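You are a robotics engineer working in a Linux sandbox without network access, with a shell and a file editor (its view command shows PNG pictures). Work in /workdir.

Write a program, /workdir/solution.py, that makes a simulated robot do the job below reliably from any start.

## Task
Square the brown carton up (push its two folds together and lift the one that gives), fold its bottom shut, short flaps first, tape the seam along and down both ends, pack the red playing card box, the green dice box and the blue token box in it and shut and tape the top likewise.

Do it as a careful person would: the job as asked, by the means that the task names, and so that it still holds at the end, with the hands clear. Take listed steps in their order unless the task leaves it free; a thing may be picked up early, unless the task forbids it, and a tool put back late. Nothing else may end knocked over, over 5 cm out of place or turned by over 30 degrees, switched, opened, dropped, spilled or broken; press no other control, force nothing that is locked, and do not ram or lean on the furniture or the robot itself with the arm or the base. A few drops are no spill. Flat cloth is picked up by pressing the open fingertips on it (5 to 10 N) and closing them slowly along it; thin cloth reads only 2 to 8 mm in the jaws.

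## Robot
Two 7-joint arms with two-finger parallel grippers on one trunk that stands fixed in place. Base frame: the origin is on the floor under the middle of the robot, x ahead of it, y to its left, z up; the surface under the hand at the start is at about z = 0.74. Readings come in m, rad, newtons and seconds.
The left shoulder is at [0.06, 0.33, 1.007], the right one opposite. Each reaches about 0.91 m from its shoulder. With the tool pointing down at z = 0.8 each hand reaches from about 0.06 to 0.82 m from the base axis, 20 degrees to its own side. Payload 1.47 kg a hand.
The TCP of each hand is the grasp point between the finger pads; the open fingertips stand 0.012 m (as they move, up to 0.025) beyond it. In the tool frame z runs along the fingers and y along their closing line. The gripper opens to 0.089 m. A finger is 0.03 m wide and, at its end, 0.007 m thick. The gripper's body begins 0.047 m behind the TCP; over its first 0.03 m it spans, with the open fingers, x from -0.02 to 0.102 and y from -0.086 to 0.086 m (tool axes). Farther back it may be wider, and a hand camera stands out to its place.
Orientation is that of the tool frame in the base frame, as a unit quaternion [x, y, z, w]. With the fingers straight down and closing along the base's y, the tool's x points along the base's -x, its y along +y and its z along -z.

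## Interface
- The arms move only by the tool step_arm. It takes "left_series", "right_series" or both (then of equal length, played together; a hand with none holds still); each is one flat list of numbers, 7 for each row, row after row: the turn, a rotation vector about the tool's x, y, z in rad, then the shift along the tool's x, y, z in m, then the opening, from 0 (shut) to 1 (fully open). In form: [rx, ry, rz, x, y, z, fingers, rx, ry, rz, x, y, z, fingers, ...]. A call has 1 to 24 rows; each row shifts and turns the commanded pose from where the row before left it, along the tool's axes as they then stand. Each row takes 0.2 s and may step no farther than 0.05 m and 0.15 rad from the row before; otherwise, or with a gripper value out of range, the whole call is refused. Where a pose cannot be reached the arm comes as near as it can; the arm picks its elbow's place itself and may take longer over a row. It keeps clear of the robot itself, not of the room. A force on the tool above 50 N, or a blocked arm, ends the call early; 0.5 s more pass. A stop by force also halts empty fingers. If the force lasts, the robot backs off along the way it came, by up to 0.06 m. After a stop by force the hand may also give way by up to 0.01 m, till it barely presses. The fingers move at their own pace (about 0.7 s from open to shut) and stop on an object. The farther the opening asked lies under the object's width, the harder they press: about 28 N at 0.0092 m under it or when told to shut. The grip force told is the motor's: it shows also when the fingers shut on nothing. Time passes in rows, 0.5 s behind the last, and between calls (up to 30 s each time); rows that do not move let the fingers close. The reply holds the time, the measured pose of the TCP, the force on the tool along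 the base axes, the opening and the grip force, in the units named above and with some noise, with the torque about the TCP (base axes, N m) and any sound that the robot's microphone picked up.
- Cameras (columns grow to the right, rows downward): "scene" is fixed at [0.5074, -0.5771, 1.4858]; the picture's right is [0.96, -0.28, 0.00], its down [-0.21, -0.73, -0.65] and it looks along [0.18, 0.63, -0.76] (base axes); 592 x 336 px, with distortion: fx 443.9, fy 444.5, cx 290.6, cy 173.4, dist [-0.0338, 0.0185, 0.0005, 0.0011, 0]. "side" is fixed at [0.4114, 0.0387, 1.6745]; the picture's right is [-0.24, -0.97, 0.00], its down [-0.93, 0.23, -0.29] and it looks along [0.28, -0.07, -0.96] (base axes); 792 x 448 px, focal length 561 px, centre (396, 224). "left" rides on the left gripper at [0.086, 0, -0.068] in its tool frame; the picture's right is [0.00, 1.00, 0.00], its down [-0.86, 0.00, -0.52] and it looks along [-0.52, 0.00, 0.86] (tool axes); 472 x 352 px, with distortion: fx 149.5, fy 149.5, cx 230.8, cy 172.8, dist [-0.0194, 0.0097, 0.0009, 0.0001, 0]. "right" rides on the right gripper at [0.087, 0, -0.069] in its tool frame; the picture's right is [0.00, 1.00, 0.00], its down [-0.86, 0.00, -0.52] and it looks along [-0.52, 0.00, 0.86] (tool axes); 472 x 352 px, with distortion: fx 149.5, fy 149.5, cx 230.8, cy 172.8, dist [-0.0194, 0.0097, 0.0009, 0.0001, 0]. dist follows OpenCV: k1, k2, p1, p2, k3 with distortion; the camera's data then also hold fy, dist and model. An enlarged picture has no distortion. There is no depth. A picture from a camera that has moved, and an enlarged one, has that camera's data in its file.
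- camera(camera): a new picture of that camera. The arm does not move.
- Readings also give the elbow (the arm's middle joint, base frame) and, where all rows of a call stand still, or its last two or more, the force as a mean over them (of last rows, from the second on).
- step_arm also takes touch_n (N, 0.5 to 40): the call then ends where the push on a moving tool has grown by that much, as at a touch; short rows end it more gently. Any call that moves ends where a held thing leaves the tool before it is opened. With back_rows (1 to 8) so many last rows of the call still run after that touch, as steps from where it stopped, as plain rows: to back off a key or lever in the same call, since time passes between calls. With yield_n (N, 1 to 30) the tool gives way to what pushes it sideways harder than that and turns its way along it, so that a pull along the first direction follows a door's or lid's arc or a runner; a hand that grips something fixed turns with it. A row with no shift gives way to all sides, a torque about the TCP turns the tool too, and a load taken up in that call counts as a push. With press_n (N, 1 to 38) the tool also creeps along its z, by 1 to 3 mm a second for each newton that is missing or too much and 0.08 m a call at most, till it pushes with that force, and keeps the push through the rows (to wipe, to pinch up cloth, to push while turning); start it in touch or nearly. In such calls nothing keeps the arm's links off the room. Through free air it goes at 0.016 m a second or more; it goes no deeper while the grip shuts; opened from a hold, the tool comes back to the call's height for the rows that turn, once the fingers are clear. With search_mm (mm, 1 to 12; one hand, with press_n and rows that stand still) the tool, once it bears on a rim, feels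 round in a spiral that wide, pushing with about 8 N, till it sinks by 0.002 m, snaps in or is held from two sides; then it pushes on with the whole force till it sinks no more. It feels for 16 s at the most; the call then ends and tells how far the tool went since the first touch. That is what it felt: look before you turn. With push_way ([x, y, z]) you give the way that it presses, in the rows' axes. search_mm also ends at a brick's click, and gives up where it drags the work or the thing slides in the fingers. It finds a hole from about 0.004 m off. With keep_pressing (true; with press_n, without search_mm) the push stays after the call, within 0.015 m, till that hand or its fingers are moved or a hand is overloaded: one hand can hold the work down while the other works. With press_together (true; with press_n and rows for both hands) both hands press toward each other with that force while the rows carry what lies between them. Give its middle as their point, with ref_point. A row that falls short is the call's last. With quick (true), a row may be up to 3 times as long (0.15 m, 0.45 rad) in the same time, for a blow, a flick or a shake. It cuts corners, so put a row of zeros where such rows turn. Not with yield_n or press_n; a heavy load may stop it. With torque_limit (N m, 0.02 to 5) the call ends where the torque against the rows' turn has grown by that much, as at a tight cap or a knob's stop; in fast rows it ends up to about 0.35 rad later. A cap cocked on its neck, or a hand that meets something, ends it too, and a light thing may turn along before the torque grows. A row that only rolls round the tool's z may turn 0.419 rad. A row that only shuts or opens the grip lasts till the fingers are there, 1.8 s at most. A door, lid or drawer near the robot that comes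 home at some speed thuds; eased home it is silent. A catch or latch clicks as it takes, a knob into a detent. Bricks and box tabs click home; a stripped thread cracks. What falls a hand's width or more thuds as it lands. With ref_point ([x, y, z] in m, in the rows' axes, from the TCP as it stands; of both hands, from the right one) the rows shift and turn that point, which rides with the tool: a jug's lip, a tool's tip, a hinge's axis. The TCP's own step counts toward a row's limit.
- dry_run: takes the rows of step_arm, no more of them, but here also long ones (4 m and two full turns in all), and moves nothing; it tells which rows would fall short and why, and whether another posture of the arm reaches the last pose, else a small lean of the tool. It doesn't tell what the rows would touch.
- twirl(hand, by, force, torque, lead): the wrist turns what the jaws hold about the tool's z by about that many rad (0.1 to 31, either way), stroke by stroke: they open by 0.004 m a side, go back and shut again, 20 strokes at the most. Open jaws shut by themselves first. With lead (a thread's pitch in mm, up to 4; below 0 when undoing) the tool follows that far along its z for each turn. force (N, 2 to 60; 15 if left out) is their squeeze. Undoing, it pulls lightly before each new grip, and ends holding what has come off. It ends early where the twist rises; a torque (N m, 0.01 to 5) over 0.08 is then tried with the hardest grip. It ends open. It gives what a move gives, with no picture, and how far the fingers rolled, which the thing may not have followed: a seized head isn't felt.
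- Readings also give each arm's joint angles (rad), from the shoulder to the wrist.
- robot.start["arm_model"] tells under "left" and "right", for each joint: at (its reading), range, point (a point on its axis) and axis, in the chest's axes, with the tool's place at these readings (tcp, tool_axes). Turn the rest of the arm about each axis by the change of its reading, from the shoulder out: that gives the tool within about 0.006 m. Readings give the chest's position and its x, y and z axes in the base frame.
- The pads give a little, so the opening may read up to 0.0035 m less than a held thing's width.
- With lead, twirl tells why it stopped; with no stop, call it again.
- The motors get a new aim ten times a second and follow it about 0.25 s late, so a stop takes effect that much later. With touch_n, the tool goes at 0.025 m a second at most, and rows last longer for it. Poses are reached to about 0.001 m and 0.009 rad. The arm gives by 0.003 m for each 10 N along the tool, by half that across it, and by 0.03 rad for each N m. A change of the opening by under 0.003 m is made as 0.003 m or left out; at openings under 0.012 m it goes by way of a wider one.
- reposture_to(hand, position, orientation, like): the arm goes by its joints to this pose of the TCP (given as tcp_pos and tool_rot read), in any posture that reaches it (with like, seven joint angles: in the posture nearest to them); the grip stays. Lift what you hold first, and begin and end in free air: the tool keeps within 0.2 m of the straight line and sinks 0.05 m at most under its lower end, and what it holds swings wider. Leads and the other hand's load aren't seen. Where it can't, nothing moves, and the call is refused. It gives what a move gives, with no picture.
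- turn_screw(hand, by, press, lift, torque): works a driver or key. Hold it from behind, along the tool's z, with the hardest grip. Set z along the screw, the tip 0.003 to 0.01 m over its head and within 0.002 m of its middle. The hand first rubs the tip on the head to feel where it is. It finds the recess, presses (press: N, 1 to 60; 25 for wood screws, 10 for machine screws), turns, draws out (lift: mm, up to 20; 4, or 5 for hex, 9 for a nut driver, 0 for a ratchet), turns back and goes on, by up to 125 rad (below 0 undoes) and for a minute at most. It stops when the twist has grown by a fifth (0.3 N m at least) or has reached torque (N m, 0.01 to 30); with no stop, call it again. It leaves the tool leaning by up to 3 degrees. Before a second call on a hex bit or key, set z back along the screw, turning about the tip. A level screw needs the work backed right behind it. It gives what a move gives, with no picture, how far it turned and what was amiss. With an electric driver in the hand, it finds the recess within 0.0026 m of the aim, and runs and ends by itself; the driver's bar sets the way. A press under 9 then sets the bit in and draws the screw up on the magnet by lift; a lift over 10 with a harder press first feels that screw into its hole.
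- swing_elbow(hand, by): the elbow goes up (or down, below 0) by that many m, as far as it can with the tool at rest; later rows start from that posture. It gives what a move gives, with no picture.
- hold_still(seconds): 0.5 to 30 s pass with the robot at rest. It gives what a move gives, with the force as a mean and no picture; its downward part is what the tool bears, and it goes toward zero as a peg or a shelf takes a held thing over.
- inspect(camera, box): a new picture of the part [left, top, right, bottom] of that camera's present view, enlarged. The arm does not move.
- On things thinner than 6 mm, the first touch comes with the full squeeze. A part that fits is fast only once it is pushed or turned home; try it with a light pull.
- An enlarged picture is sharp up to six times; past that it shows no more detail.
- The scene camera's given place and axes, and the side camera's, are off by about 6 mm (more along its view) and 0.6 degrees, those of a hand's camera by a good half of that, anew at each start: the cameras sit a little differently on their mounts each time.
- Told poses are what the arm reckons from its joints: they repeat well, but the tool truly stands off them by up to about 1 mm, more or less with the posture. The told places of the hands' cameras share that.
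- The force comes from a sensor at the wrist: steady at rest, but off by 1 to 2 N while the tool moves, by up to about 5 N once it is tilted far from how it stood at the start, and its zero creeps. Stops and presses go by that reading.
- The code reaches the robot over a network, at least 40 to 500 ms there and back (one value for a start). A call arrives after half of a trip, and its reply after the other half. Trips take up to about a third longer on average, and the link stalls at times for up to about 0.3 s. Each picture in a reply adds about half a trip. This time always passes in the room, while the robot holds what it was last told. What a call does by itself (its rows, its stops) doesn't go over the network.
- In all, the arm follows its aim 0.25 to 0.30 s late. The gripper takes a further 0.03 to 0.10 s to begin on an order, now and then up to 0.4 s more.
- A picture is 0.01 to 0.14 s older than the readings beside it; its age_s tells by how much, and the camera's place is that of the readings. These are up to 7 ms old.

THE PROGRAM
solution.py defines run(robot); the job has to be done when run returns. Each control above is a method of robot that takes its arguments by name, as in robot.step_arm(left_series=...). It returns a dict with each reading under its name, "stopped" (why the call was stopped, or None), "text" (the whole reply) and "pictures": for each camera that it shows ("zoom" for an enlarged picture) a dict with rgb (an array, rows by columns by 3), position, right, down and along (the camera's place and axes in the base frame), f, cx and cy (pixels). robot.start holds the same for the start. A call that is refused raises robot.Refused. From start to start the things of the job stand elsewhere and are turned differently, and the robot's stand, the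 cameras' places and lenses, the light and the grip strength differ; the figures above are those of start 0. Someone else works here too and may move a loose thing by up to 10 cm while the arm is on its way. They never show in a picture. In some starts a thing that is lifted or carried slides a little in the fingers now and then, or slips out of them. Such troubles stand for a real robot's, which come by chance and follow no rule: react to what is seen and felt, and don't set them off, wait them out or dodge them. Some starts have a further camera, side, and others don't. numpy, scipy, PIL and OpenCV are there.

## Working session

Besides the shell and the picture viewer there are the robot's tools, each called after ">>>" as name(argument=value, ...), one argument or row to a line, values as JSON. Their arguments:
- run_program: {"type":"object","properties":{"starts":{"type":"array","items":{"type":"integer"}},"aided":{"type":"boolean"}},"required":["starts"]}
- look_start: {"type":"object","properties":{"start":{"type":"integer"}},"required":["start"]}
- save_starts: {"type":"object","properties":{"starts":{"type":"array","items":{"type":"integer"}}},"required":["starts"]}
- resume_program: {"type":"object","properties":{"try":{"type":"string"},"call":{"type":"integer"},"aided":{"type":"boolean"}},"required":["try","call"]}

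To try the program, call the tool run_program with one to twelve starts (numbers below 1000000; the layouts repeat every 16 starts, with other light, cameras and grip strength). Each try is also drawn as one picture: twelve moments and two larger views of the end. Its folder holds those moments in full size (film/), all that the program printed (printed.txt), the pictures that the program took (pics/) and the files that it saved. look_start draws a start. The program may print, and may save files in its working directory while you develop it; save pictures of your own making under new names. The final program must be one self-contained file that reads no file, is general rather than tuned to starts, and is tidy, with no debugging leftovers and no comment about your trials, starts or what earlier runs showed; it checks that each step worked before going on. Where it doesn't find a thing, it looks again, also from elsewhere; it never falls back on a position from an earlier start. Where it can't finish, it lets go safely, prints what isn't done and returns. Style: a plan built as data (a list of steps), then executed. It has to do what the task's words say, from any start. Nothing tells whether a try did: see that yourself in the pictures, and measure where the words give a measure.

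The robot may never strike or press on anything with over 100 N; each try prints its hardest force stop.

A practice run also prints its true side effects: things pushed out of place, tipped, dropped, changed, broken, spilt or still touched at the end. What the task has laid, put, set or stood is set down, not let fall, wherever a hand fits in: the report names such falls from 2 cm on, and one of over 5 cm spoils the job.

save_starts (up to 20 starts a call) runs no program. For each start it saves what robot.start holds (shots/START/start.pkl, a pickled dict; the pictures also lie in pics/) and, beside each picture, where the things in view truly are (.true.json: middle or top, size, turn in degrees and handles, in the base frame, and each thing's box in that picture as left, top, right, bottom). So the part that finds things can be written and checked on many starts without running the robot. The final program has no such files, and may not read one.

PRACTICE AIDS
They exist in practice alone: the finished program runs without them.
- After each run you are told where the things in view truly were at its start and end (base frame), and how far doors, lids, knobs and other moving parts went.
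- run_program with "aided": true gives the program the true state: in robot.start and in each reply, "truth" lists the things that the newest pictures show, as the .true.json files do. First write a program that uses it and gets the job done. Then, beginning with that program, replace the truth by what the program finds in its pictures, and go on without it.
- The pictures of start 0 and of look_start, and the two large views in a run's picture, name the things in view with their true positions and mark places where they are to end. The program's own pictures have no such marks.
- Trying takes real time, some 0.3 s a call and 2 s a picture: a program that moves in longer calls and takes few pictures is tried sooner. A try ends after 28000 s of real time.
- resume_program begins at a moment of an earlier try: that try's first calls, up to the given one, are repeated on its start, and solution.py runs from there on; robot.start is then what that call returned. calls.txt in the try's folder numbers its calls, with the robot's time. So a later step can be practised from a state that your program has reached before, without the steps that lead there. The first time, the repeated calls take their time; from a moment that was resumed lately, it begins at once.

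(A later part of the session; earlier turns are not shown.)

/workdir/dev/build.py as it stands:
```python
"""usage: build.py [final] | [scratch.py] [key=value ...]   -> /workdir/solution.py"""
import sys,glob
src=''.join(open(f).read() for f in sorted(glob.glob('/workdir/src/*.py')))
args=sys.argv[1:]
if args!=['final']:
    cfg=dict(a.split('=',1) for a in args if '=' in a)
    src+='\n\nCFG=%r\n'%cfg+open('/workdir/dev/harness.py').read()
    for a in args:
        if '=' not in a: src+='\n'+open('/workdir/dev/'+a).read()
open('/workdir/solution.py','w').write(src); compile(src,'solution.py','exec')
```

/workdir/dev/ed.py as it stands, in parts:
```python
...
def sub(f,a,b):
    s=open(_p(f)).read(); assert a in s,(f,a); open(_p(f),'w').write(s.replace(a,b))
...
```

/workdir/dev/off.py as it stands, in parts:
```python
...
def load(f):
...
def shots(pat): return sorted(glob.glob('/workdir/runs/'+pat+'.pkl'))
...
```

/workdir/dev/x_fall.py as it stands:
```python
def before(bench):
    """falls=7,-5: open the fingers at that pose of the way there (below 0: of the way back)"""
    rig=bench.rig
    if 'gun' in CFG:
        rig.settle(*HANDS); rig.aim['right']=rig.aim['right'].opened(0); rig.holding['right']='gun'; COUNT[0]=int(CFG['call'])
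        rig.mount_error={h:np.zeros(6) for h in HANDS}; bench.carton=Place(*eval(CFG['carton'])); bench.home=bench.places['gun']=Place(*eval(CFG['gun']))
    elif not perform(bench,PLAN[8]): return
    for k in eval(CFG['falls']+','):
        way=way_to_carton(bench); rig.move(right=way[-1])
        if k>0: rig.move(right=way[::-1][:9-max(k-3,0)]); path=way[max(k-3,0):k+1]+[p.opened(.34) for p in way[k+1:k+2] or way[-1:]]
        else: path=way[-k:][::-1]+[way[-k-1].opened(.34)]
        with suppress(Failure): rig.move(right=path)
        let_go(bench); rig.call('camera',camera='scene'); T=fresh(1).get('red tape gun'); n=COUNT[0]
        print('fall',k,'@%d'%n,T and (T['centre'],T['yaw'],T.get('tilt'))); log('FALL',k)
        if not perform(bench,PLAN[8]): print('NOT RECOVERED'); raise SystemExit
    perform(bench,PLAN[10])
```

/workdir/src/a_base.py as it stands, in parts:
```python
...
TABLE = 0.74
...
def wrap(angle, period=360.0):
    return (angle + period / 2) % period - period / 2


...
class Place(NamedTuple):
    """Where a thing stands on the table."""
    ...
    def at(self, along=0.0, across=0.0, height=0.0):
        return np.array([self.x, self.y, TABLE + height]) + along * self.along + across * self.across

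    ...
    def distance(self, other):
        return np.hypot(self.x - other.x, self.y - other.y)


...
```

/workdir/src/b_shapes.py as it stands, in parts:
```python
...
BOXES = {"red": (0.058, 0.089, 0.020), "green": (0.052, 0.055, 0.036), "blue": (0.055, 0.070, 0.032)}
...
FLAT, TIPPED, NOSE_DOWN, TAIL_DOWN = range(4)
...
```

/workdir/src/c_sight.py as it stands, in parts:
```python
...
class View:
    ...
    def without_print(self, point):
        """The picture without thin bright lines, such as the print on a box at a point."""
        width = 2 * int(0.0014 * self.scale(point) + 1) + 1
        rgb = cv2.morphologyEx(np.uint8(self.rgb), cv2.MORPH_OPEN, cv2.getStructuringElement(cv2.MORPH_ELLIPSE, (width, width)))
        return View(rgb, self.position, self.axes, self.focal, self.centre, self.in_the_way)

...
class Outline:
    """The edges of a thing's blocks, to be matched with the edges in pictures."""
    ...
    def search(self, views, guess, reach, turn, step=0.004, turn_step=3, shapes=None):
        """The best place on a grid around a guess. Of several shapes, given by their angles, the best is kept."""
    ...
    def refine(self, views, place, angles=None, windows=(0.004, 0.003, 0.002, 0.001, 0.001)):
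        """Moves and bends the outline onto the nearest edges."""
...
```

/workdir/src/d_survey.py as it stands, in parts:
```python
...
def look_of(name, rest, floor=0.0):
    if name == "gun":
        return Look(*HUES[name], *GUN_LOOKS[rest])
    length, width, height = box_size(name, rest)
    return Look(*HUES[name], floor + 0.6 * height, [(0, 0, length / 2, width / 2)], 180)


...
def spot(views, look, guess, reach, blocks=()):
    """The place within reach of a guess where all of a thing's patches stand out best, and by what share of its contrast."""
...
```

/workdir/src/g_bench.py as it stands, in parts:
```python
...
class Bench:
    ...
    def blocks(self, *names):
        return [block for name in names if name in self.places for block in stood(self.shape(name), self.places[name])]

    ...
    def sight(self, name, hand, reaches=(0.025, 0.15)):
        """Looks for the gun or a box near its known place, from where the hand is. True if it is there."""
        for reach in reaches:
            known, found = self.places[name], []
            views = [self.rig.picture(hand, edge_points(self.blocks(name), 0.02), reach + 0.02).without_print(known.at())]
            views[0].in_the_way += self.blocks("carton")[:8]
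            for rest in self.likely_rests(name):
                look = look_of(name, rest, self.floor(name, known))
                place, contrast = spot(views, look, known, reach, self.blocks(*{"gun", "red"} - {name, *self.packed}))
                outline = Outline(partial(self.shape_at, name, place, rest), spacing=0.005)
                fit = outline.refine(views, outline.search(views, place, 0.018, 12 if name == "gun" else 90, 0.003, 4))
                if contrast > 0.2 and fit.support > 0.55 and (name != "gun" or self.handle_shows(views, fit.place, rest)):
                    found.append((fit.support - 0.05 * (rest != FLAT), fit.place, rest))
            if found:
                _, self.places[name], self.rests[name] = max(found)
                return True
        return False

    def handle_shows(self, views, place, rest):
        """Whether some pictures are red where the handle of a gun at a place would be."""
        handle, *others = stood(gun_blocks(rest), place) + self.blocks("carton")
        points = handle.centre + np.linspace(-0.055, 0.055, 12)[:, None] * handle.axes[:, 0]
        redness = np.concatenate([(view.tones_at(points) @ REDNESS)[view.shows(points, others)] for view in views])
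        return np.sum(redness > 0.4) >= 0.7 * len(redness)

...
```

```bash
cd /workdir/dev; cat > t_gsup.py <<'E'
from off import *
from multiprocessing import Pool
def one(f):
    try: d=load(f); b=d['bench']; T=d['T'].get('red tape gun'); known=b.places['gun']
    except Exception as e: return []
    if not T: return []
    b.__dict__.setdefault('rests',dict.fromkeys(("gun",*BOXES),0))
    true=Place(*T['centre'][:2],T['yaw']); flat=abs(T['centre'][2]-TABLE-.03)<.008 and (T.get('tilt') or 0)<20
    views=[d['views'][0].without_print(known.at())]; views[0].in_the_way+=b.blocks('carton')[:8]; out=[]
    for rest in ((FLAT,) if flat and known.distance(true)<.02 else (FLAT,TIPPED)):
        place,contrast=spot(views,look_of('gun',rest,0),known,.025,b.blocks('red'))
        o=Outline(partial(b.shape_at,'gun',place,rest),spacing=.005); fit=o.refine(views,o.search(views,place,.018,12,.003,4))
        right=flat and rest==FLAT and fit.place.distance(true)<.012 and abs(wrap(fit.place.yaw-true.yaw))<6
        out.append((right,round(fit.support,2),round(float(contrast),2),bool(b.handle_shows(views,fit.place,rest)),rest,T.get('tilt'),f[14:-8]))
    return out
R=sum(Pool(2).map(one,shots('0[6-8]*/shot_*_gun')),[])
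good=sorted(r[1:] for r in R if r[0]); bad=sorted((r[1:] for r in R if not r[0] and r[2]>.2 and r[3]),reverse=True)
print(len(good),np.quantile([g[0] for g in good if '08' not in g[-1][:2]],[0,.02,.1,.5]))
for g in good[:14]: print('good',g)
for g in bad[:22]: print('bad',g)
E
time python t_gsup.py
```

```text
91 [0.3    0.8546 0.926  0.96  ]
good (np.float32(0.3), 0.0, True, 0, 0, '065_start27/shot_0064')
good (np.float32(0.52), 0.53, True, 0, 0, '084_start90/shot_0407')
good (np.float32(0.53), 0.73, True, 0, 0, '084_start90/shot_0399')
good (np.float32(0.54), 0.58, True, 0, 0, '084_start90/shot_0167')
good (np.float32(0.54), 0.76, True, 0, 0, '084_start90/shot_0148')
good (np.float32(0.55), 0.56, True, 0, 0, '084_start90/shot_0157')
good (np.float32(0.55), 0.57, True, 0, 0, '084_start90/shot_0177')
good (np.float32(0.55), 0.72, True, 0, 0, '084_start90/shot_0225')
good (np.float32(0.56), 0.55, True, 0, 0, '084_start90/shot_0228')
good (np.float32(0.57), 0.72, True, 0, 0, '084_start90/shot_0404')
good (np.float32(0.58), 0.75, True, 0, 0, '084_start90/shot_0221')
good (np.float32(0.59), 0.74, True, 0, 0, '084_start90/shot_0174')
good (np.float32(0.61), 0.72, True, 0, 0, '084_start90/shot_0154')
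good (np.float32(0.62), 0.74, True, 0, 0, '084_start90/shot_0164')
bad (np.float32(0.87), 0.75, True, 1, 178, '062_start10/shot_0122')
bad (np.float32(0.87), 0.75, True, 1, 177, '063_start10/shot_0122')
bad (np.float32(0.86), 0.7, True, 1, 177, '062_start10/shot_0146')
bad (np.float32(0.85), 0.77, True, 1, 178, '061_start10/shot_0122')
bad (np.float32(0.84), 0.82, True, 1, 178, '060_start10/shot_0140')
bad (np.float32(0.84), 0.8, True, 1, 178, '061_start10/shot_0130')
bad (np.float32(0.83), 0.77, True, 1, 178, '060_start10/shot_0122')
bad (np.float32(0.79), 0.88, True, 1, 177, '061_start10/shot_0126')
bad (np.float32(0.79), 0.87, True, 1, 176, '061_start10/shot_0140')
bad (np.float32(0.77), 0.87, True, 1, 178, '061_start10/shot_0137')
bad (np.float32(0.76), 0.85, True, 1, 177, '061_start10/shot_0133')
bad (np.float32(0.75), 0.87, True, 1, 178, '063_start10/shot_0126')
bad (np.float32(0.75), 0.44, True, 1, 178, '060_start10/shot_0143')
bad (np.float32(0.73), 0.31, True, 1, 178, '060_start10/shot_0135')
bad (np.float32(0.7), 0.88, True, 1, 176, '060_start10/shot_0131')
bad (np.float32(0.7), 0.23, True, 1, 177, '060_start10/shot_0126')
bad (np.float32(0.6), 0.36, True, 1, 176, '060_start10/shot_0146')
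bad (np.float32(0.53), 0.29, True, 1, 178, '060_start10/shot_0128')
bad (np.float32(0.36), 0.23, True, 1, 90, '084_start90/shot_0379')
bad (np.float32(0.35), 0.25, True, 1, 90, '084_start90/shot_0202')
bad (np.float32(0.34), 0.26, True, 0, 90, '082_start90/shot_0122')
bad (np.float32(0.24), 0.34, True, 0, 90, '084_start90/shot_0202')
real	1m10.605s
user	2m11.715s
sys	0m2.157s
```

```bash
cd /workdir/dev; python - <<'E'
from ed import *
sub('g_bench','''                if contrast > 0.2 and fit.support > 0.55 and (name != "gun" or self.handle_shows(views, fit.place, rest)):
''','''                plain = fit.support > 0.45 and self.handle_shows(views, fit.place, rest) if name == "gun" else fit.support > 0.55
                if plain and contrast > 0.2:
''')
E
sed -i 's/plain = fit/likely = fit/; s/if plain and contrast/if likely and contrast/' ../src/g_bench.py
python build.py x_fall.py state=065_start26/8 call=120 gun=.589,-.605,15 carton=.467,-.27,-84 stop=8 falls=-7,4,-5,-3,7,-6 tries=3
```

```text
(no output)
```

>>> resume_program(
  try="078_start90",
  call=120,
  aided=true,
)

```text
start 90: the program ran to its end; ended at 1411 s after 315 calls; force stops 0; side effects: none; picture: runs/085_start90/film.png
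truly, at the start (base frame, m): red playing card box middle [0.503, -0.025, 0.75], turned 31.0 degrees; brown carton inside top [0.465, -0.189, 0.813], turned -112.0 degrees; green dice box middle [0.72, -0.207, 0.758], turned 66.0 degrees; blue token box middle [0.663, -0.098, 0.756], turned 173.0 degrees; brown carton left bottom flap middle [0.441, -0.147, 0.748], turned to 0.0 degrees (shut 90.0, open 0.0); brown carton left wall middle [0.513, -0.176, 0.748], turned to 2.0 degrees (shut 90.0, open 0.0); brown carton back wall middle [0.45, -0.334, 0.751], turned to 178.0 degrees (shut 90.0, open 0.0); brown carton front bottom flap middle [0.426, -0.174, 0.742], turned to 0.0 degrees (shut 90.0, open 0.0); brown carton right wall middle [0.439, -0.362, 0.744], turned to 2.0 degrees (shut 90.0, open 0.0); brown carton back bottom flap middle [0.374, -0.304, 0.751], turned to 0.0 degrees (shut 90.0, open 0.0); brown carton back top flap middle [0.525, -0.364, 0.751], turned to 0.0 degrees (shut 90.0, open 0.0); brown carton right bottom flap middle [0.367, -0.333, 0.744], turned to -0.0 degrees (shut 90.0, open 0.0); brown carton right top flap middle [0.511, -0.39, 0.744], turned to -0.0 degrees (shut 90.0, open 0.0); brown carton left top flap middle [0.585, -0.205, 0.748], turned to 0.0 degrees (shut 90.0, open 0.0); brown carton front top flap middle [0.577, -0.234, 0.742], turned to 0.0 degrees (shut 90.0, open 0.0); red tape gun middle [0.589, -0.605, 0.769], turned 15.0 degrees
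truly, at the end (base frame, m): brown carton middle [0.396, -0.279, 0.856], turned -84.0 degrees; red playing card box middle [0.503, -0.025, 0.75], turned 31.0 degrees; brown carton inside top [0.467, -0.271, 0.896], turned -84.0 degrees; green dice box middle [0.72, -0.207, 0.758], turned 66.0 degrees; blue token box middle [0.663, -0.098, 0.756], turned 173.0 degrees; brown carton right bottom flap middle [0.474, -0.335, 0.9], turned to 87.1 degrees (shut 90.0, open 0.0); brown carton front bottom flap middle [0.42, -0.276, 0.929], turned to 42.1 degrees (shut 90.0, open 0.0); brown carton back bottom flap middle [0.515, -0.263, 0.929], turned to 42.0 degrees (shut 90.0, open 0.0); brown carton right wall middle [0.478, -0.371, 0.856], turned to 91.0 degrees (shut 90.0, open 0.0); brown carton back wall middle [0.538, -0.26, 0.856], turned to 89.0 degrees (shut 90.0, open 0.0); brown carton left bottom flap middle [0.46, -0.204, 0.9], turned to 87.0 degrees (shut 90.0, open 0.0); brown carton right top flap middle [0.478, -0.371, 0.779], turned to -0.0 degrees (shut 90.0, open 0.0); brown carton left wall middle [0.456, -0.168, 0.856], turned to 91.0 degrees (shut 90.0, open 0.0); brown carton front top flap middle [0.396, -0.279, 0.775], turned to 1.1 degrees (shut 90.0, open 0.0); brown carton back top flap middle [0.538, -0.26, 0.775], turned to 0.3 degrees (shut 90.0, open 0.0); red tape gun middle [0.588, -0.603, 0.769], turned 16.0 degrees
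truly, parts that move: brown carton left bottom flap turns from 90 (shut) to 0 (open) degrees: 0 at the start, 0 to 87 on the way, 87 at the end; brown carton left wall turns from 90 (shut) to 0 (open) degrees: 2 at the start, 2 to 91 on the way, 91 at the end; brown carton back wall turns from 90 (shut) to 0 (open) degrees: 178 at the start, 89 to 178 on the way, 89 at the end; brown carton front bottom flap turns from 90 (shut) to 0 (open) degrees: 0 at the start, 0 to 42.1 on the way, 42.1 at the end; brown carton right wall turns from 90 (shut) to 0 (open) degrees: 2 at the start, 2 to 91 on the way, 91 at the end; brown carton back bottom flap turns from 90 (shut) to 0 (open) degrees: 0 at the start, 0 to 42 on the way, 42 at the end; brown carton back top flap turns from 90 (shut) to 0 (open) degrees: 0 at the start, 0 to 0.3 on the way, 0.3 at the end; brown carton right bottom flap turns from 90 (shut) to 0 (open) degrees: -0 at the start, -0 to 87.1 on the way, 87.1 at the end
fall -7 @125 ([0.586, -0.457, 0.789], 45.0, 90)
fall 4 @191 ([0.595, -0.502, 0.827], -6.0, 90)
fall -5 @237 ([0.591, -0.571, 0.827], 36.0, 90)
fall -3 @284 ([0.575, -0.638, 0.769], 31.0, 0)
fall 7 @301 ([0.479, -0.521, 0.887], 47.0, 90)
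fall -6 @348 ([0.584, -0.495, 0.827], 33.0, 90)
take the tape gun: the tape gun is not between the fingers
8@435 t 1411 real 2165
```

```bash
cd /workdir; grep "SIGHT gun True\|SIGHT edge\|TROUBLE\|FALL" runs/085_start90/log.txt | cut -c1-200; grep -i "thud\|STOP" runs/085_start90/log.txt | cut -c1-60,130-330 | head -30
```

```text
122 TROUBLE None 
125 FALL -7
138 SIGHT edge True 3 [ 0.523 -0.519 43.391] true [[0.519, -0.523, 0.772]] 17s
155 SIGHT edge True 2 [ 0.573 -0.475 42.291] true [[0.572, -0.474, 0.908]] 17s
173 SIGHT gun True rest0 [ 0.593 -0.606 15.   ] err 4.3 -0.7 -0.0
178 SIGHT gun True rest0 [ 0.594 -0.606 15.615] err 4.7 -0.6 0.6
180 SIGHT gun True rest0 [ 0.592 -0.607 14.99 ] err 2.8 -1.8 -0.0
188 TROUBLE None 
191 FALL 4
204 SIGHT edge True 2 [ 0.548 -0.503 -7.012] true [[0.546, -0.497, 0.908]] 16s
221 SIGHT gun True rest0 [ 0.593 -0.606 14.487] err 4.3 -1.0 -0.5
225 SIGHT gun True rest0 [ 0.593 -0.605 15.124] err 4.3 -0.5 0.1
227 SIGHT gun True rest0 [ 0.592 -0.606 15.777] err 2.5 -0.6 0.8
234 TROUBLE None 
237 FALL -5
250 SIGHT edge True 2 [ 0.551 -0.604 34.956] true [[0.551, -0.6, 0.908]] 14s
268 SIGHT gun True rest0 [ 0.594 -0.606 15.319] err 4.9 -0.6 0.3
272 SIGHT gun True rest0 [ 0.594 -0.607 14.577] err 5.1 -1.6 -0.4
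274 SIGHT gun True rest0 [ 0.592 -0.607 14.923] err 3.4 -2.0 -0.1
281 TROUBLE None 
284 FALL -3
285 SIGHT gun True rest0 [ 0.578 -0.634 30.267] err 3.4 4.1 -0.7
288 SIGHT gun True rest0 [ 0.58  -0.637 29.986] err 5.0 0.6 -1.0
290 SIGHT gun True rest0 [ 0.58  -0.639 29.917] err 5.5 -1.3 -1.1
298 TROUBLE None 
301 FALL 7
310 SIGHT gun True rest0 [ 0.572 -0.58  77.55 ] err -1.4 -7.5 -0.5
314 SIGHT gun True rest0 [ 0.577 -0.564 78.176] err 3.6 8.7 0.2
331 SIGHT gun True rest0 [ 0.594 -0.604 15.672] err 3.6 0.0 0.7
336 SIGHT gun True rest0 [ 0.595 -0.605 14.884] err 4.5 -1.0 -0.1
338 SIGHT gun True rest0 [ 0.592 -0.605 15.316] err 2.2 -1.4 0.3
345 TROUBLE None 
348 FALL -6
362 SIGHT edge True 2 [ 0.544 -0.525 31.894] true [[0.543, -0.521, 0.908]] 14s
380 SIGHT gun True rest0 [ 0.594 -0.606 15.215] err 3.9 -1.0 0.2
384 SIGHT gun True rest0 [ 0.594 -0.606 15.268] err 4.2 -0.5 0.3
386 SIGHT gun True rest0 [ 0.592 -0.606 15.798] err 2.1 -1.2 0.8
390 TROUBLE Failure('the tape gun is not between the fingers') check_holds:851<play:838<move:817<take_gun:1873
393 SIGHT gun True rest0 [ 0.571 -0.662 20.099] err 2.6 4.6 0.1
396 SIGHT gun True rest0 [ 0.577 -0.666 20.261] err 9.1 0.8 0.3
412 SIGHT gun True rest0 [ 0.597 -0.606 15.255] err 4.8 -0.6 0.3
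416 SIGHT gun True rest0 [ 0.597 -0.606 15.132] err 4.9 -0.6 0.1
418 SIGHT gun True rest0 [ 0.596 -0.607 14.543] err 3.6 -2.4 -0.5
433 SIGHT gun True rest0 [ 0.593 -0.604 15.704] err 4.7 -0.7 -0.3
170 t540 before>take_gun>recover_gun R F[-0.2  0.4 -3.9] w22: the force on the tool changed by as much as was asked; the commanded pose now lies on the row's line, as far along as the tool got
218 t741 before>take_gun>recover_gun R F[ 0.8 -0.2 -0.4] w22 the force on the tool changed by as much as was asked; the commanded pose now lies on the row's line, as far along as the tool got
265 t930 before>take_gun>recover_gun R F[-0.1  0.8 -3.2] w22: the force on the tool changed by as much as was asked; the commanded pose now lies on the row's line, as far along as the tool got
304 t1000 before>take_gun>recover_gun R F[-0.7  0.7 -1.1] w3 the held thing left the tool; the commanded pose is now the measured one
328 t1086 before>take_gun>recover_gun R F[0.5 0.6 0.7] w22.1the force on the tool changed by as much as was asked; the commanded pose now lies on the row's line, as far along as the tool got
377 t1279 before>take_gun>recover_gun R F[ 0.1  1.3 -0.8] w2): the force on the tool changed by as much as was asked; the commanded pose now lies on the row's line, as far along as the tool got
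390 t1301 before>take_gun R F[-0.8  1.  -0.2] w0.0/23 e135.6 thing left the tool; the commanded pose is now the measured one
409 t1361 before>take_gun>recover_gun R F[-0.1  1.6 -0.3] w2: the force on the tool changed by as much as was asked; the commanded pose now lies on the row's line, as far along as the tool got
430 t1401 before>return_gun>carry_gun_home R F[-1.3  1.  -3. hand): the force on the tool changed by as much as was asked; the commanded pose now lies on the row's line, as far along as the tool got
```

View /workdir/runs/085_start90/film.png

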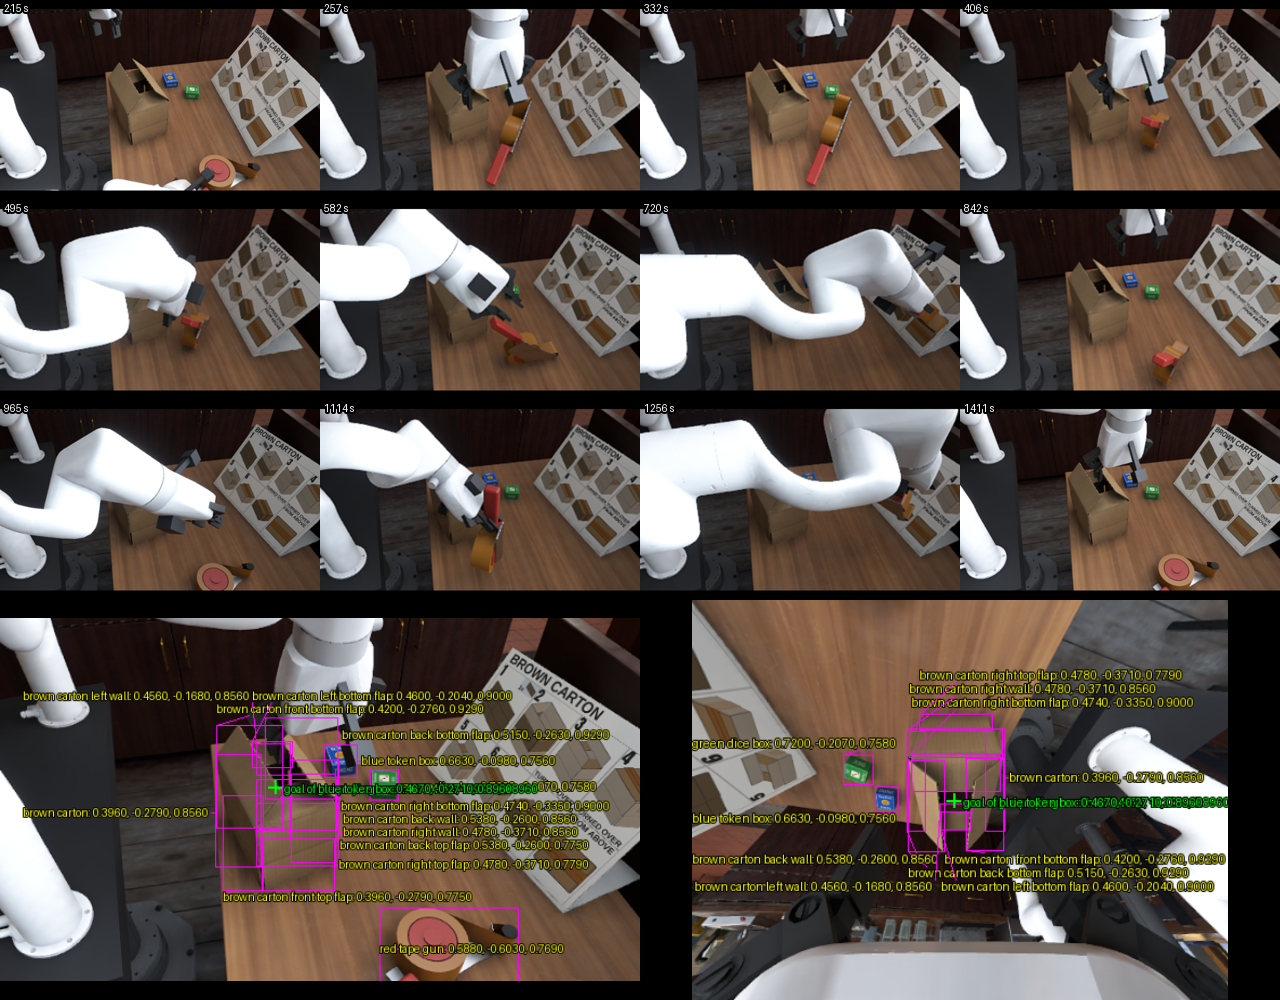

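```bash
cd /workdir/dev; cp -r ../src src_085; cat all.sh; timeout 560 bash all.sh 2>&1 | cut -c1-200 | tail -40
```

```text
export OMP_NUM_THREADS=1; cd /workdir/dev; python fake.py 0 1 2 3 4 5 6 7 $@ > /tmp/a.txt 2>&1 & python fake.py 8 9 10 11 12 13 14 15 $@ > /tmp/b.txt 2>&1; wait; cat /tmp/a.txt /tmp/b.txt | cut -c1-330
L0 [  0.51  -0.18 -82.8 ] t604 rep 8 
L1 [  0.45  -0.21 -76.8 ] t602 rep 9 
L2 [  0.49  -0.15 -76.8 ] t602 rep 8 
L3 [  0.46  -0.28 -84.  ] t614 rep 6 
L4 [  0.46  -0.16 -74.4 ] t591 rep 11 
L5 [  0.46  -0.31 -88.8 ] t618 rep 7 16 pick_uR blue 7
L6 [  0.46  -0.27 -84.  ] t625 rep 8 
L7 [  0.45  -0.28 -84.  ] t668 rep 8 4 squareL green 7 | 15 pick_uR green 5
L8 [  0.49  -0.27 -87.6 ] t640 rep 15 
L9 [  0.49  -0.22 -84.  ] t611 rep 7 9 riseR J3 0.1 | 21 riseR J3 0.1
L10 [  0.47  -0.26 -84.  ] t621 rep 4 
L11 [  0.46  -0.25 -81.6 ] t624 rep 12 
L12 [  0.46  -0.21 -78.  ] t615 rep 13 
L13 [  0.45  -0.24 -79.2 ] t616 rep 7 
L14 [  0.45  -0.21 -76.8 ] t608 rep 12 8 repostR armz 119
L15 [  0.51  -0.18 -84.  ] t606 rep 11 
```

```bash
cd /workdir; cat src/h_room.py src/i_flat.py src/j_fold.py
```

```text
# ---------------------------------------------------------------------------- choosing where to work

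def cheapest(cost, start, reach, turn):
    """The place of least cost around a start, on ever finer grids."""
    for share in (1, 0.3, 0.1):
        steps = np.linspace(-share, share, 7)
        start = min((Place(start.x + x * reach, start.y + y * reach, start.yaw + yaw * turn)
                     for x in steps for y in steps for yaw in (steps[::2] if turn else [0])), key=cost)
    return start


def strain(rig, pairs):
    """The cost of poses that stretch the arms or fold them tight."""
    stretches = np.array([rig.arms[hand].stretch(pose) for pair in pairs for hand, pose in pair.items()])
    return lacking(FULL_STRETCH - stretches, 0.03, 0.012) + lacking(stretches, 0.2, 0.015)


def crowding(bench, footprint, wanted, box_cost=np.inf):
    """The cost, as a function of its place, of bringing a footprint of blocks near the things on the table."""
    things = [(edge_points(bench.blocks(name), 0.012), *((0.01, box_cost) if name in BOXES else (0.005, np.inf)))
              for name, place in bench.places.items() if name != "carton" and not bench.floor(name, place)]
    return lambda place: sum(min(lacking(clearance(place.local(points), footprint), wanted, weight), most)
                             for points, weight, most in things)


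def overhang(bench, points, wanted):
    """The cost of points that are not well on the table."""
    depth, left, _ = bench.front.local(points).T
    return lacking(depth, wanted, 0.008) + lacking(bench.leftmost - left, 0.0, 0.01)


def handy_yaw(rig, place):
    """The carton's heading that suits the right wrist when it tapes, and keeps it clear of the left arm."""
    return 0.68 * yaw_of(place.at() - rig.arms["right"].shoulder) - 88


def squaring_cost(bench):
    """The cost, as a function of the flat carton's place, of squaring it there."""
    room = crowding(bench, [Block(np.array([-0.017, 0, 0]), (0.187, 0.116, 0.06)), Block(0.005 * X, (0.21, 0.02, 0.06))], 0.02)

    def cost(flat):
        base = flat.shifted(-WIDTH / 2)
        pairs = [on_folds(base, 0, -0.017), {"right": on_folds(base, 135, 0)["right"]}, clamping(base, FLANK, 0, (0.02, 0.04), 0)]
        return (room(flat) + strain(bench.rig, pairs) + ((flat.yaw + 90) / 15) ** 2 + ((flat.x - 0.5) / 0.08) ** 2
                + overhang(bench, flat.world([(-0.17, -0.05, 0), (0.17, -0.05, 0)]), 0.04))
    return cost


WORK_ROOM = [Block(np.zeros(3), (END + 0.02, 0.125, 0.06)), Block(0.1 * Z, (0.2, 0.1, 0.04)), Block(0.2 * Z, (0.3, 0.16, 0.1))]


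def work_place(bench, box_cost=np.inf):
    """Where the standing carton is best folded, taped and packed."""
    room = crowding(bench, WORK_ROOM, 0.025, box_cost)

    def cost(place):
        pairs = [{"left": on_lid(place, "on flaps", *SIDE_HOLD, 0, 0.02)}, clamping(place, 0.14, 90, (0.015, 0.032), 0.02),
                 on_long_flaps(place, "on flaps", 0, 0.02, 0.1), on_short_flaps(place, "on flaps", 150)]
        return (room(place) + strain(bench.rig, pairs) + ((place.yaw - handy_yaw(bench.rig, place)) / 3) ** 2
                + ((place.x - 0.48) / 0.04) ** 2 + ((place.y + 0.19) / 0.1) ** 2 + lacking(place.y, -0.27, 0.015)
                + overhang(bench, place.world([(-END, -FLANK, 0), (END, -FLANK, 0)]), 0.03)
                + lacking(bench.leftmost - bench.front.local(place.at(-END))[1], 0.13, 0.015))
    return cheapest(cost, Place(0.5, -0.2, -78), 0.18, 18)


def sliding_route(bench, goal):
    """Places that take the flat carton toward a goal, round the other things, as far as one stroke can turn it."""
    room, start = crowding(bench, [Block(np.zeros(3), (0.172, 0.117, 0.06))], 0.025), bench.carton
    reach = min(1.0, 45 / max(abs(wrap(goal.yaw - start.yaw)), 1))

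    def detour(direct):
        return cheapest(lambda place: room(place) + (place.distance(direct) / 0.04) ** 2
                        + overhang(bench, place.world([(-0.07, 0, 0), (0.07, 0, 0)]), 0.04), direct, 0.09, 0)
    return [start] + [goal if share == 1 else detour(start.toward(goal, share)) for share in np.linspace(0, reach, 6)[1:]]


def sliding_spots(bench, route):
    """Where along the flat carton the left and the right hand best press to take it along a route."""
    def cost(spots):
        pairs = [on_flat(bench.rig, place, spots, 0) for place in route]
        apart = []
        for pair, (hand, other) in itertools.product(pairs, (HANDS, HANDS[::-1])):
            arm = Place(*pair[hand].pos[:2], yaw_of(pair[hand].pos - bench.rig.arms[hand].shoulder))
            ahead, aside, _ = arm.local(pair[other].pos)
            apart.append(max(ahead, SIDE[hand] * aside))
        return (strain(bench.rig, pairs) + lacking(apart, 0.15, 0.01) + lacking(np.ptp(spots), 0.22, 0.02)
                + (sum(spots) / 0.1) ** 2 + overhang(bench, [place.at(along) for place in route for along in spots], 0.03))
    return min(itertools.permutations(np.linspace(-0.15, 0.15, 11), 2), key=cost)


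# ---------------------------------------------------------------------------- steps: from flat to square

def find_carton(bench):
    """Finds the flat carton. Three views of it from each hand then tell how the cameras sit on their mounts."""
    rig, shots = bench.rig, []
    coarse, fine = (Outline(lambda: bench.shape("carton"), spacing=spacing) for spacing in (0.012, 0.008))
    for views in bench.overviews():
        place, contrast = spot(views, FLAT_LOOK, Place(0.55, -0.2, 0), 0.35)
        fit = coarse.refine(views, coarse.search(views, place, 0.04, 180, 0.008, 4))
        if contrast > 0.15 and fit.support > 0.35:
            break
    else:
        raise Failure("the carton is not to be seen")
    flat = bench.carton = fit.place._replace(yaw=wrap(fit.place.yaw + 90) - 90)
    for turn, height in ((125, 0.32), (85, 0.2), (40, 0.32)):
        poses = {}
        for hand, arm in rig.arms.items():
            pos = np.array([min(flat.x, 0.55), flat.y - 0.13 * SIDE[hand], TABLE + height])
            poses[hand] = arm.within_reach(Pose(pos, tool_axes(-Z, heading(yaw_of(pos - arm.shoulder) - SIDE[hand] * turn)), 1.0))
        rig.move(**poses)
        for hand in HANDS:
            view = rig.picture(hand, edge_points(bench.blocks("carton"), 0.03), 0.02)
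            shots.append((hand, rig.measured(hand), view, fine.refine([view], coarse.search([view], flat, 0.02, 6))))
    shots = [(*shot, fit) for *shot, fit in shots if fit.support > 0.25 and fit.place.distance(flat) < 0.018]
    if len(shots) < 5:
        raise Failure("the views of the carton do not agree")
    rig.mount_error = mount_errors(shots, fine)


def find_the_rest(bench):
    views = bench.seek(["gun", *BOXES])
    bench.front = border(views, NEAREST, 0.4, 0.7, 0, 1)[0]
    bench.places["leaflet"] = border(views, bench.front.shifted(0.28), 0.35, 0.42, 0.35, -1)[0]
    bench.leftmost = max(bench.front.local(bench.places[name].at())[1] for name in BOXES)


def make_room(bench):
    """Slides the flat carton under two fingertips to where both hands have room and reach to square it."""
    rig, cost = bench.rig, squaring_cost(bench)
    goal = cheapest(cost, Place(0.5, -0.25, -90), 0.18, 24)
    for _ in range(6):
        flat = bench.view_carton()
        if cost(flat) < cost(goal) + 1 or flat.distance(goal) < 0.006 and abs(flat.yaw - goal.yaw) < 3:
            return
        route = sliding_route(bench, goal)
        spots = sliding_spots(bench, route)
        rig.approach(**series([on_flat(rig, flat, spots, 0.14)] + [on_flat(rig, place, spots, 0) for place in route]))
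        bench.confirm("carton")
        rig.move(rest=2, **on_flat(rig, flat, spots, 0.008))
        rig.tare(*HANDS)
        gap = rig.bear(partial(on_flat, rig, flat, spots), -0.003, 6, -0.009).mean()
        rig.move(step=0.012, **series([on_flat(rig, place, spots, gap) for place in route]))
        bench.carton = route[-1]
    raise Failure("the carton does not follow the hands")


def is_square(bench):
    bench.view_carton(choices={WALLS: np.arange(2, 120, 6)})
    bench.glance_around()
    return abs(bench.angles[WALLS] - 90) < 13


def square(bench):
    """Opens the walls, bends them well past square and lets them come back slowly."""
    rig = bench.rig
    if bench.attempt:
        if is_square(bench):
            return
        if bench.angles[WALLS] < 12:
            make_room(bench)
    start = np.clip(bench.angles[WALLS], 2, 90)
    base = bench.carton.shifted(-WIDTH / 2 * cos(bench.angles[WALLS]))
    ready = on_folds(base, start, 0.009)
    clear_away(bench, hand_blocks(ready["left"]))
    rig.approach(**{hand: [pose.moved(0.13 * Z), pose, on_folds(base, 90, 0)[hand]] for hand, pose in ready.items()})
    bench.confirm("carton")
    if rig.move(step=0.012, rest=2, touch=10, **ready):
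        raise Failure("a hand meets something beside the folds")
    rig.tare(*HANDS)
    if start < 12:
        break_folds(rig, base)
    bench.doubts = [bench.state]
    bench.carton, bench.angles[WALLS] = base, 90
    rig.move(step=0.008, turn=0.05, **series([on_folds(base, angle, -0.0035) for angle in np.linspace(max(start, 30), 90, 7)]))
    rig.shift("right", -0.002 * Z)
    rig.move(step=0.02, left=[at_fold(base, "left", *where, 27) for where in ((-0.106, 0.02), (-0.12, 0.08), (-0.24, 0.2))])
    rig.move(step=0.01, right=[on_folds(base, angle, -0.002)["right"] for angle in range(94, 130, 5)])
    rig.move(step=0.003, rest=2, touch=12, right=on_folds(base, 137.5, -0.002)["right"])
    rig.move(step=0.008, rest=2, right=[on_folds(base, angle, -0.002)["right"].moved(np.interp(angle, (90, 120), (0.004, 0)) * Z)
                                        for angle in range(135, 89, -5)])
    rig.shift("right", 0.012 * Z, step=0.002)
    if not is_square(bench):
        raise Failure("the walls are not square")


def break_folds(rig, base):
    """Pushes the two folds together, harder each time, and lifts the right one until the walls have opened to 30 degrees."""
    gaps = rig.bear(partial(on_folds, base, 0), -0.005, 8, -0.014) - 0.003
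    for force in (30, 36, 41):
        gaps = rig.bear(partial(on_folds, base, 8), gaps, force, -0.04)
        lifting = [on_folds(base, *way) for way in ((9, 0.7 * gaps), (15, 0.45 * gaps), (22, 0.25 * gaps), (30, -0.004))]
        rig.move(step=0.008, **series(lifting))
        if np.linalg.norm(rig.force("right") - rig.force("left")) < 22:
            return
        rig.move(step=0.008, **series(lifting[::-1]))
    rig.move(step=0.004, **series([on_folds(base, 0, -0.007), on_folds(base, 0, 0.009)]))
    raise Failure("the folds do not give")


# ---------------------------------------------------------------------------- steps: rolling and folding

# From stance to stance: where the hands clamp (toward the robot, up) and how far the right fingers are spread.
CLAMPS = {("lying", "on flaps"): (0.015, 0.032, 0.55), ("on flaps", "lying"): (0.04, 0.015, 0.35),
          ("lying", "upright"): (0.023, 0.03, 0.35)}


def roll(bench, stance):
    """Clamps the carton between both hands and sets it on the work place in a stance, rolling it away from the robot."""
    rig, start = bench.rig, bench.view_carton()
    goal, low, high, turn = work_place(bench), MIDDLE[bench.stance], MIDDLE[stance], 90 * (stance != bench.stance)
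    *hold, spread = CLAMPS.get((bench.stance, stance), (0, 0.012, 0.35))
    carry = 0.045 if crowding(bench, WORK_ROOM[:1], 0.005)(start.toward(goal, 0.5)) else 0.012

    def hands(share, lift, gap, grip=spread):
        height = low * cos(turn * share) + high * sin(turn * share) + lift
        return clamping(start.toward(goal, share), height, turn * share, hold, gap, grip)

    def set_down(share):
        rig.move(step=0.004, rest=1, **hands(share, 0, gap))
        rig.move(step=0.004, **hands(share, 0, 0.004, spread + 0.1))
        away = clamping(start.toward(goal, share), (low, high)[share] + 0.1, 60 * share, hold, 0.06)
        rig.move(step=0.02, **series([hands(share, 0, 0.025), away]))

    rolling = [hands(part / 6, carry, 0) for part in range(7)]
    rig.approach(**series([hands(0, bench.top - low + 0.07, 0.06), hands(0, 0, 0), *rolling]))
    rig.move(**hands(0, 0.07, 0.05))
    rig.settle(*HANDS)
    bench.confirm("carton")
    rig.move(step=0.025, rest=2, **hands(0, 0, 0.015))
    rig.tare(*HANDS)
    gap = rig.bear(partial(hands, 0, 0), -0.004, 8 + 2 * len(bench.packed), -0.016).mean()
    way = [hands(share, carry, gap) for share in np.linspace(0, 1, 13)]
    try:
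        rig.move(step=0.02, **series(way))
    except Failure:
        reached = np.argmin([np.linalg.norm(pair["right"].pos - rig.aim["right"].pos) for pair in way])
        rig.move(step=0.02, **series(way[reached::-1]))
        set_down(0)
        raise
    set_down(1)
    bench.doubts = [(goal, *bench.state[1:])]
    bench.state = (goal, stance, (90, 0, 0, 0, 0), 90) if stance == "lying" else (goal, stance, bench.angles, bench.lower)
    bench.view_carton(choices={WALLS: np.arange(74, 107, 4)})
    if bench.stance != stance:
        raise Failure("the carton has not rolled over")
    if abs(bench.angles[WALLS] - 90) > 7 + bench.attempt:
        raise Failure("the carton does not stand square")
    bench.angles[WALLS] = (bench.angles[WALLS] + 90) / 2  # the folded flaps draw it toward square


def bend_flaps(bench, flaps, poses, goals, rest):
    """Bends two opposite flaps to their goals and eases them back to where they should rest. Returns their folds.

    At first the fingers wipe toward the hinges, which presses the light carton down so that it does not slide.
    """
    rig, any_fold = bench.rig, dict.fromkeys(flaps, np.arange(-80, max(rest, 10) + 41, 4))
    hands = partial(poses, bench.view_carton(choices=any_fold), bench.stance)
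    start, goals, way = bench.angles[list(flaps)], np.broadcast_to(goals, 2), np.sign(rest)
    upright = way * np.maximum(way * start, 0)
    rig.approach(**series([raised(hands(start, 0.01, 0.06), 0.08), hands(goals / 2), hands(goals)]))
    rig.move(rest=2, **hands(start, 0.01, 0.06))
    bending = [hands(folds, 0, np.interp(abs(folds - upright).min(), (0, 40), (0.06, 0.04)))
               for folds in np.linspace(upright, goals, abs(goals).max() // 10)]
    if rig.move(step=0.006, rest=1, touch=24, **series(bending)):
        raise Failure("a flap is blocked")
    rig.move(step=0.012, **series([hands(folds) for folds in np.linspace(goals, rest - 15 * way, 8)[1:]]))
    bench.angles[list(flaps)] = rest
    bench.view_carton(choices=any_fold)
    return bench.angles[list(flaps)]


def fold_short_flaps(bench):
    """Bends both short flaps far in, so that they spring back to level. One that has stayed too high is bent farther.

    Where a box under them keeps them from it, they are left for the long flaps to hold down.
    """
    if bench.packed and bench.attempt > 1 and bench.angles[[LEFT, RIGHT]].min() > 40:
        return
    goals = np.where(bench.angles[[LEFT, RIGHT]] > 88, 155, min(168 + 4 * bench.attempt, 178))
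    if bend_flaps(bench, (LEFT, RIGHT), on_short_flaps, goals, 90).min() < 85 - bench.attempt / 2:
        raise Failure("a short flap has sprung back too far")


def tuck_short_flaps(bench):
    """Holds both short flaps level with the left hand, and folds the far long flap over them with the right."""
    rig, place = bench.rig, bench.view_carton(choices={FAR: np.arange(-80, 80, 4)})
    start = bench.angles[FAR]

    def hands(height, fold, gap=0.0):
        return {"left": on_lid(place, bench.stance, *FLAPS_HOLD, 1.0, height),
                "right": on_long_flaps(place, bench.stance, fold, gap, np.interp(fold, (0, 40), (0.06, 0.04)))["right"]}

    rig.approach(**series([raised(hands(0.07, start, 0.01), 0.08), hands(0, 45), hands(0, 92)]))
    rig.move(rest=2, **hands(0.07, start, 0.01))
    folding = [hands(-0.006, fold) for fold in np.linspace(max(start, 0), 92, 9)]
    if rig.move(step=0.006, rest=1, touch=24, **series([hands(-0.006, start, 0.01), *folding])):
        raise Failure("a flap is blocked")
    rig.move(step=0.012, **series(folding[:1:-1]))
    bench.angles[[LEFT, RIGHT, FAR]] = 85, 85, 40


def fold_long_flaps(bench):
    """Folds both long flaps down; they spring back half way. If they have not gone down, the short ones were too high."""
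    if bench.attempt:
        bench.view_carton(choices=dict.fromkeys((NEAR, FAR), np.arange(-80, 80, 4)))
    if bench.angles[[NEAR, FAR]].max() < 20 and (bench.attempt or bench.angles[[LEFT, RIGHT]].min() < 82):
        (tuck_short_flaps if bench.packed else fold_short_flaps)(bench)
    if bend_flaps(bench, (NEAR, FAR), on_long_flaps, 92, 42).min() < 25:
        raise Failure("a long flap is not folded")


def spread_flaps(bench):
    """Bends the long flaps outward to make room for a hand."""
    if bend_flaps(bench, (NEAR, FAR), partial(on_long_flaps, face=-1, tilt=20), -110, -56).max() > -42:
        raise Failure("a long flap is still in the way")
```

```bash
cd /workdir/dev; python build.py final; cp ../solution.py solution_086.py; cp -r ../src src_086; python -m pyflakes ../solution.py 2>&1 | head; awk 'length>130' ../solution.py | wc -l; wc -l ../solution.py; head -40 ../solution.py; python - <<'E'
import ast,re
s=open('/workdir/solution.py').read(); t=ast.parse(s)
names=[n.name for n in ast.walk(t) if isinstance(n,(ast.FunctionDef,ast.ClassDef))]+[x.id for n in t.body if isinstance(n,ast.Assign) for tt in n.targets for x in ast.walk(tt) if isinstance(x,ast.Name)]+[(a.asname or a.name) for n in t.body if isinstance(n,(ast.Import,ast.ImportFrom)) for a in n.names]
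print('unused',[n for n in names if len(re.findall(r'\b'+n+r'\b',s))<2])
E
```

```text
python3.13: No module named pyflakes
0
2272 ../solution.py
"""Square a flat carton, tape its bottom, pack three boxes and tape its top.

The job is the list PLAN at the end of this file. Everything is found with the two hand
cameras just before it is touched, and every step checks its own result.
Lengths are in metres, angles in degrees unless they are joint angles.
"""
import itertools
import re
from contextlib import suppress
from functools import cached_property, lru_cache, partial
from operator import attrgetter, itemgetter
from typing import NamedTuple

import cv2
import numpy as np
from scipy.ndimage import uniform_filter
from scipy.optimize import least_squares
from scipy.spatial.transform import Rotation

X, Y, Z = np.eye(3)
HANDS = ("left", "right")
SIDE = {"left": -1, "right": 1}  # the end of the carton, along its length, that each hand works at
TABLE = 0.74
FREE_AIR = 0.34  # from this height over the table on, a hand may swing freely,
GUN_HANG = 0.15  # and this much higher with the tape gun
FULL_OPENING = 0.0888
FULL_STRETCH = 0.63
LINK_RADIUS = 0.046


class Failure(Exception):
    """A step did not work."""


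# ---------------------------------------------------------------------------- geometry

def unit(v):
    return np.asarray(v, float) / np.linalg.norm(v)


unused []
```

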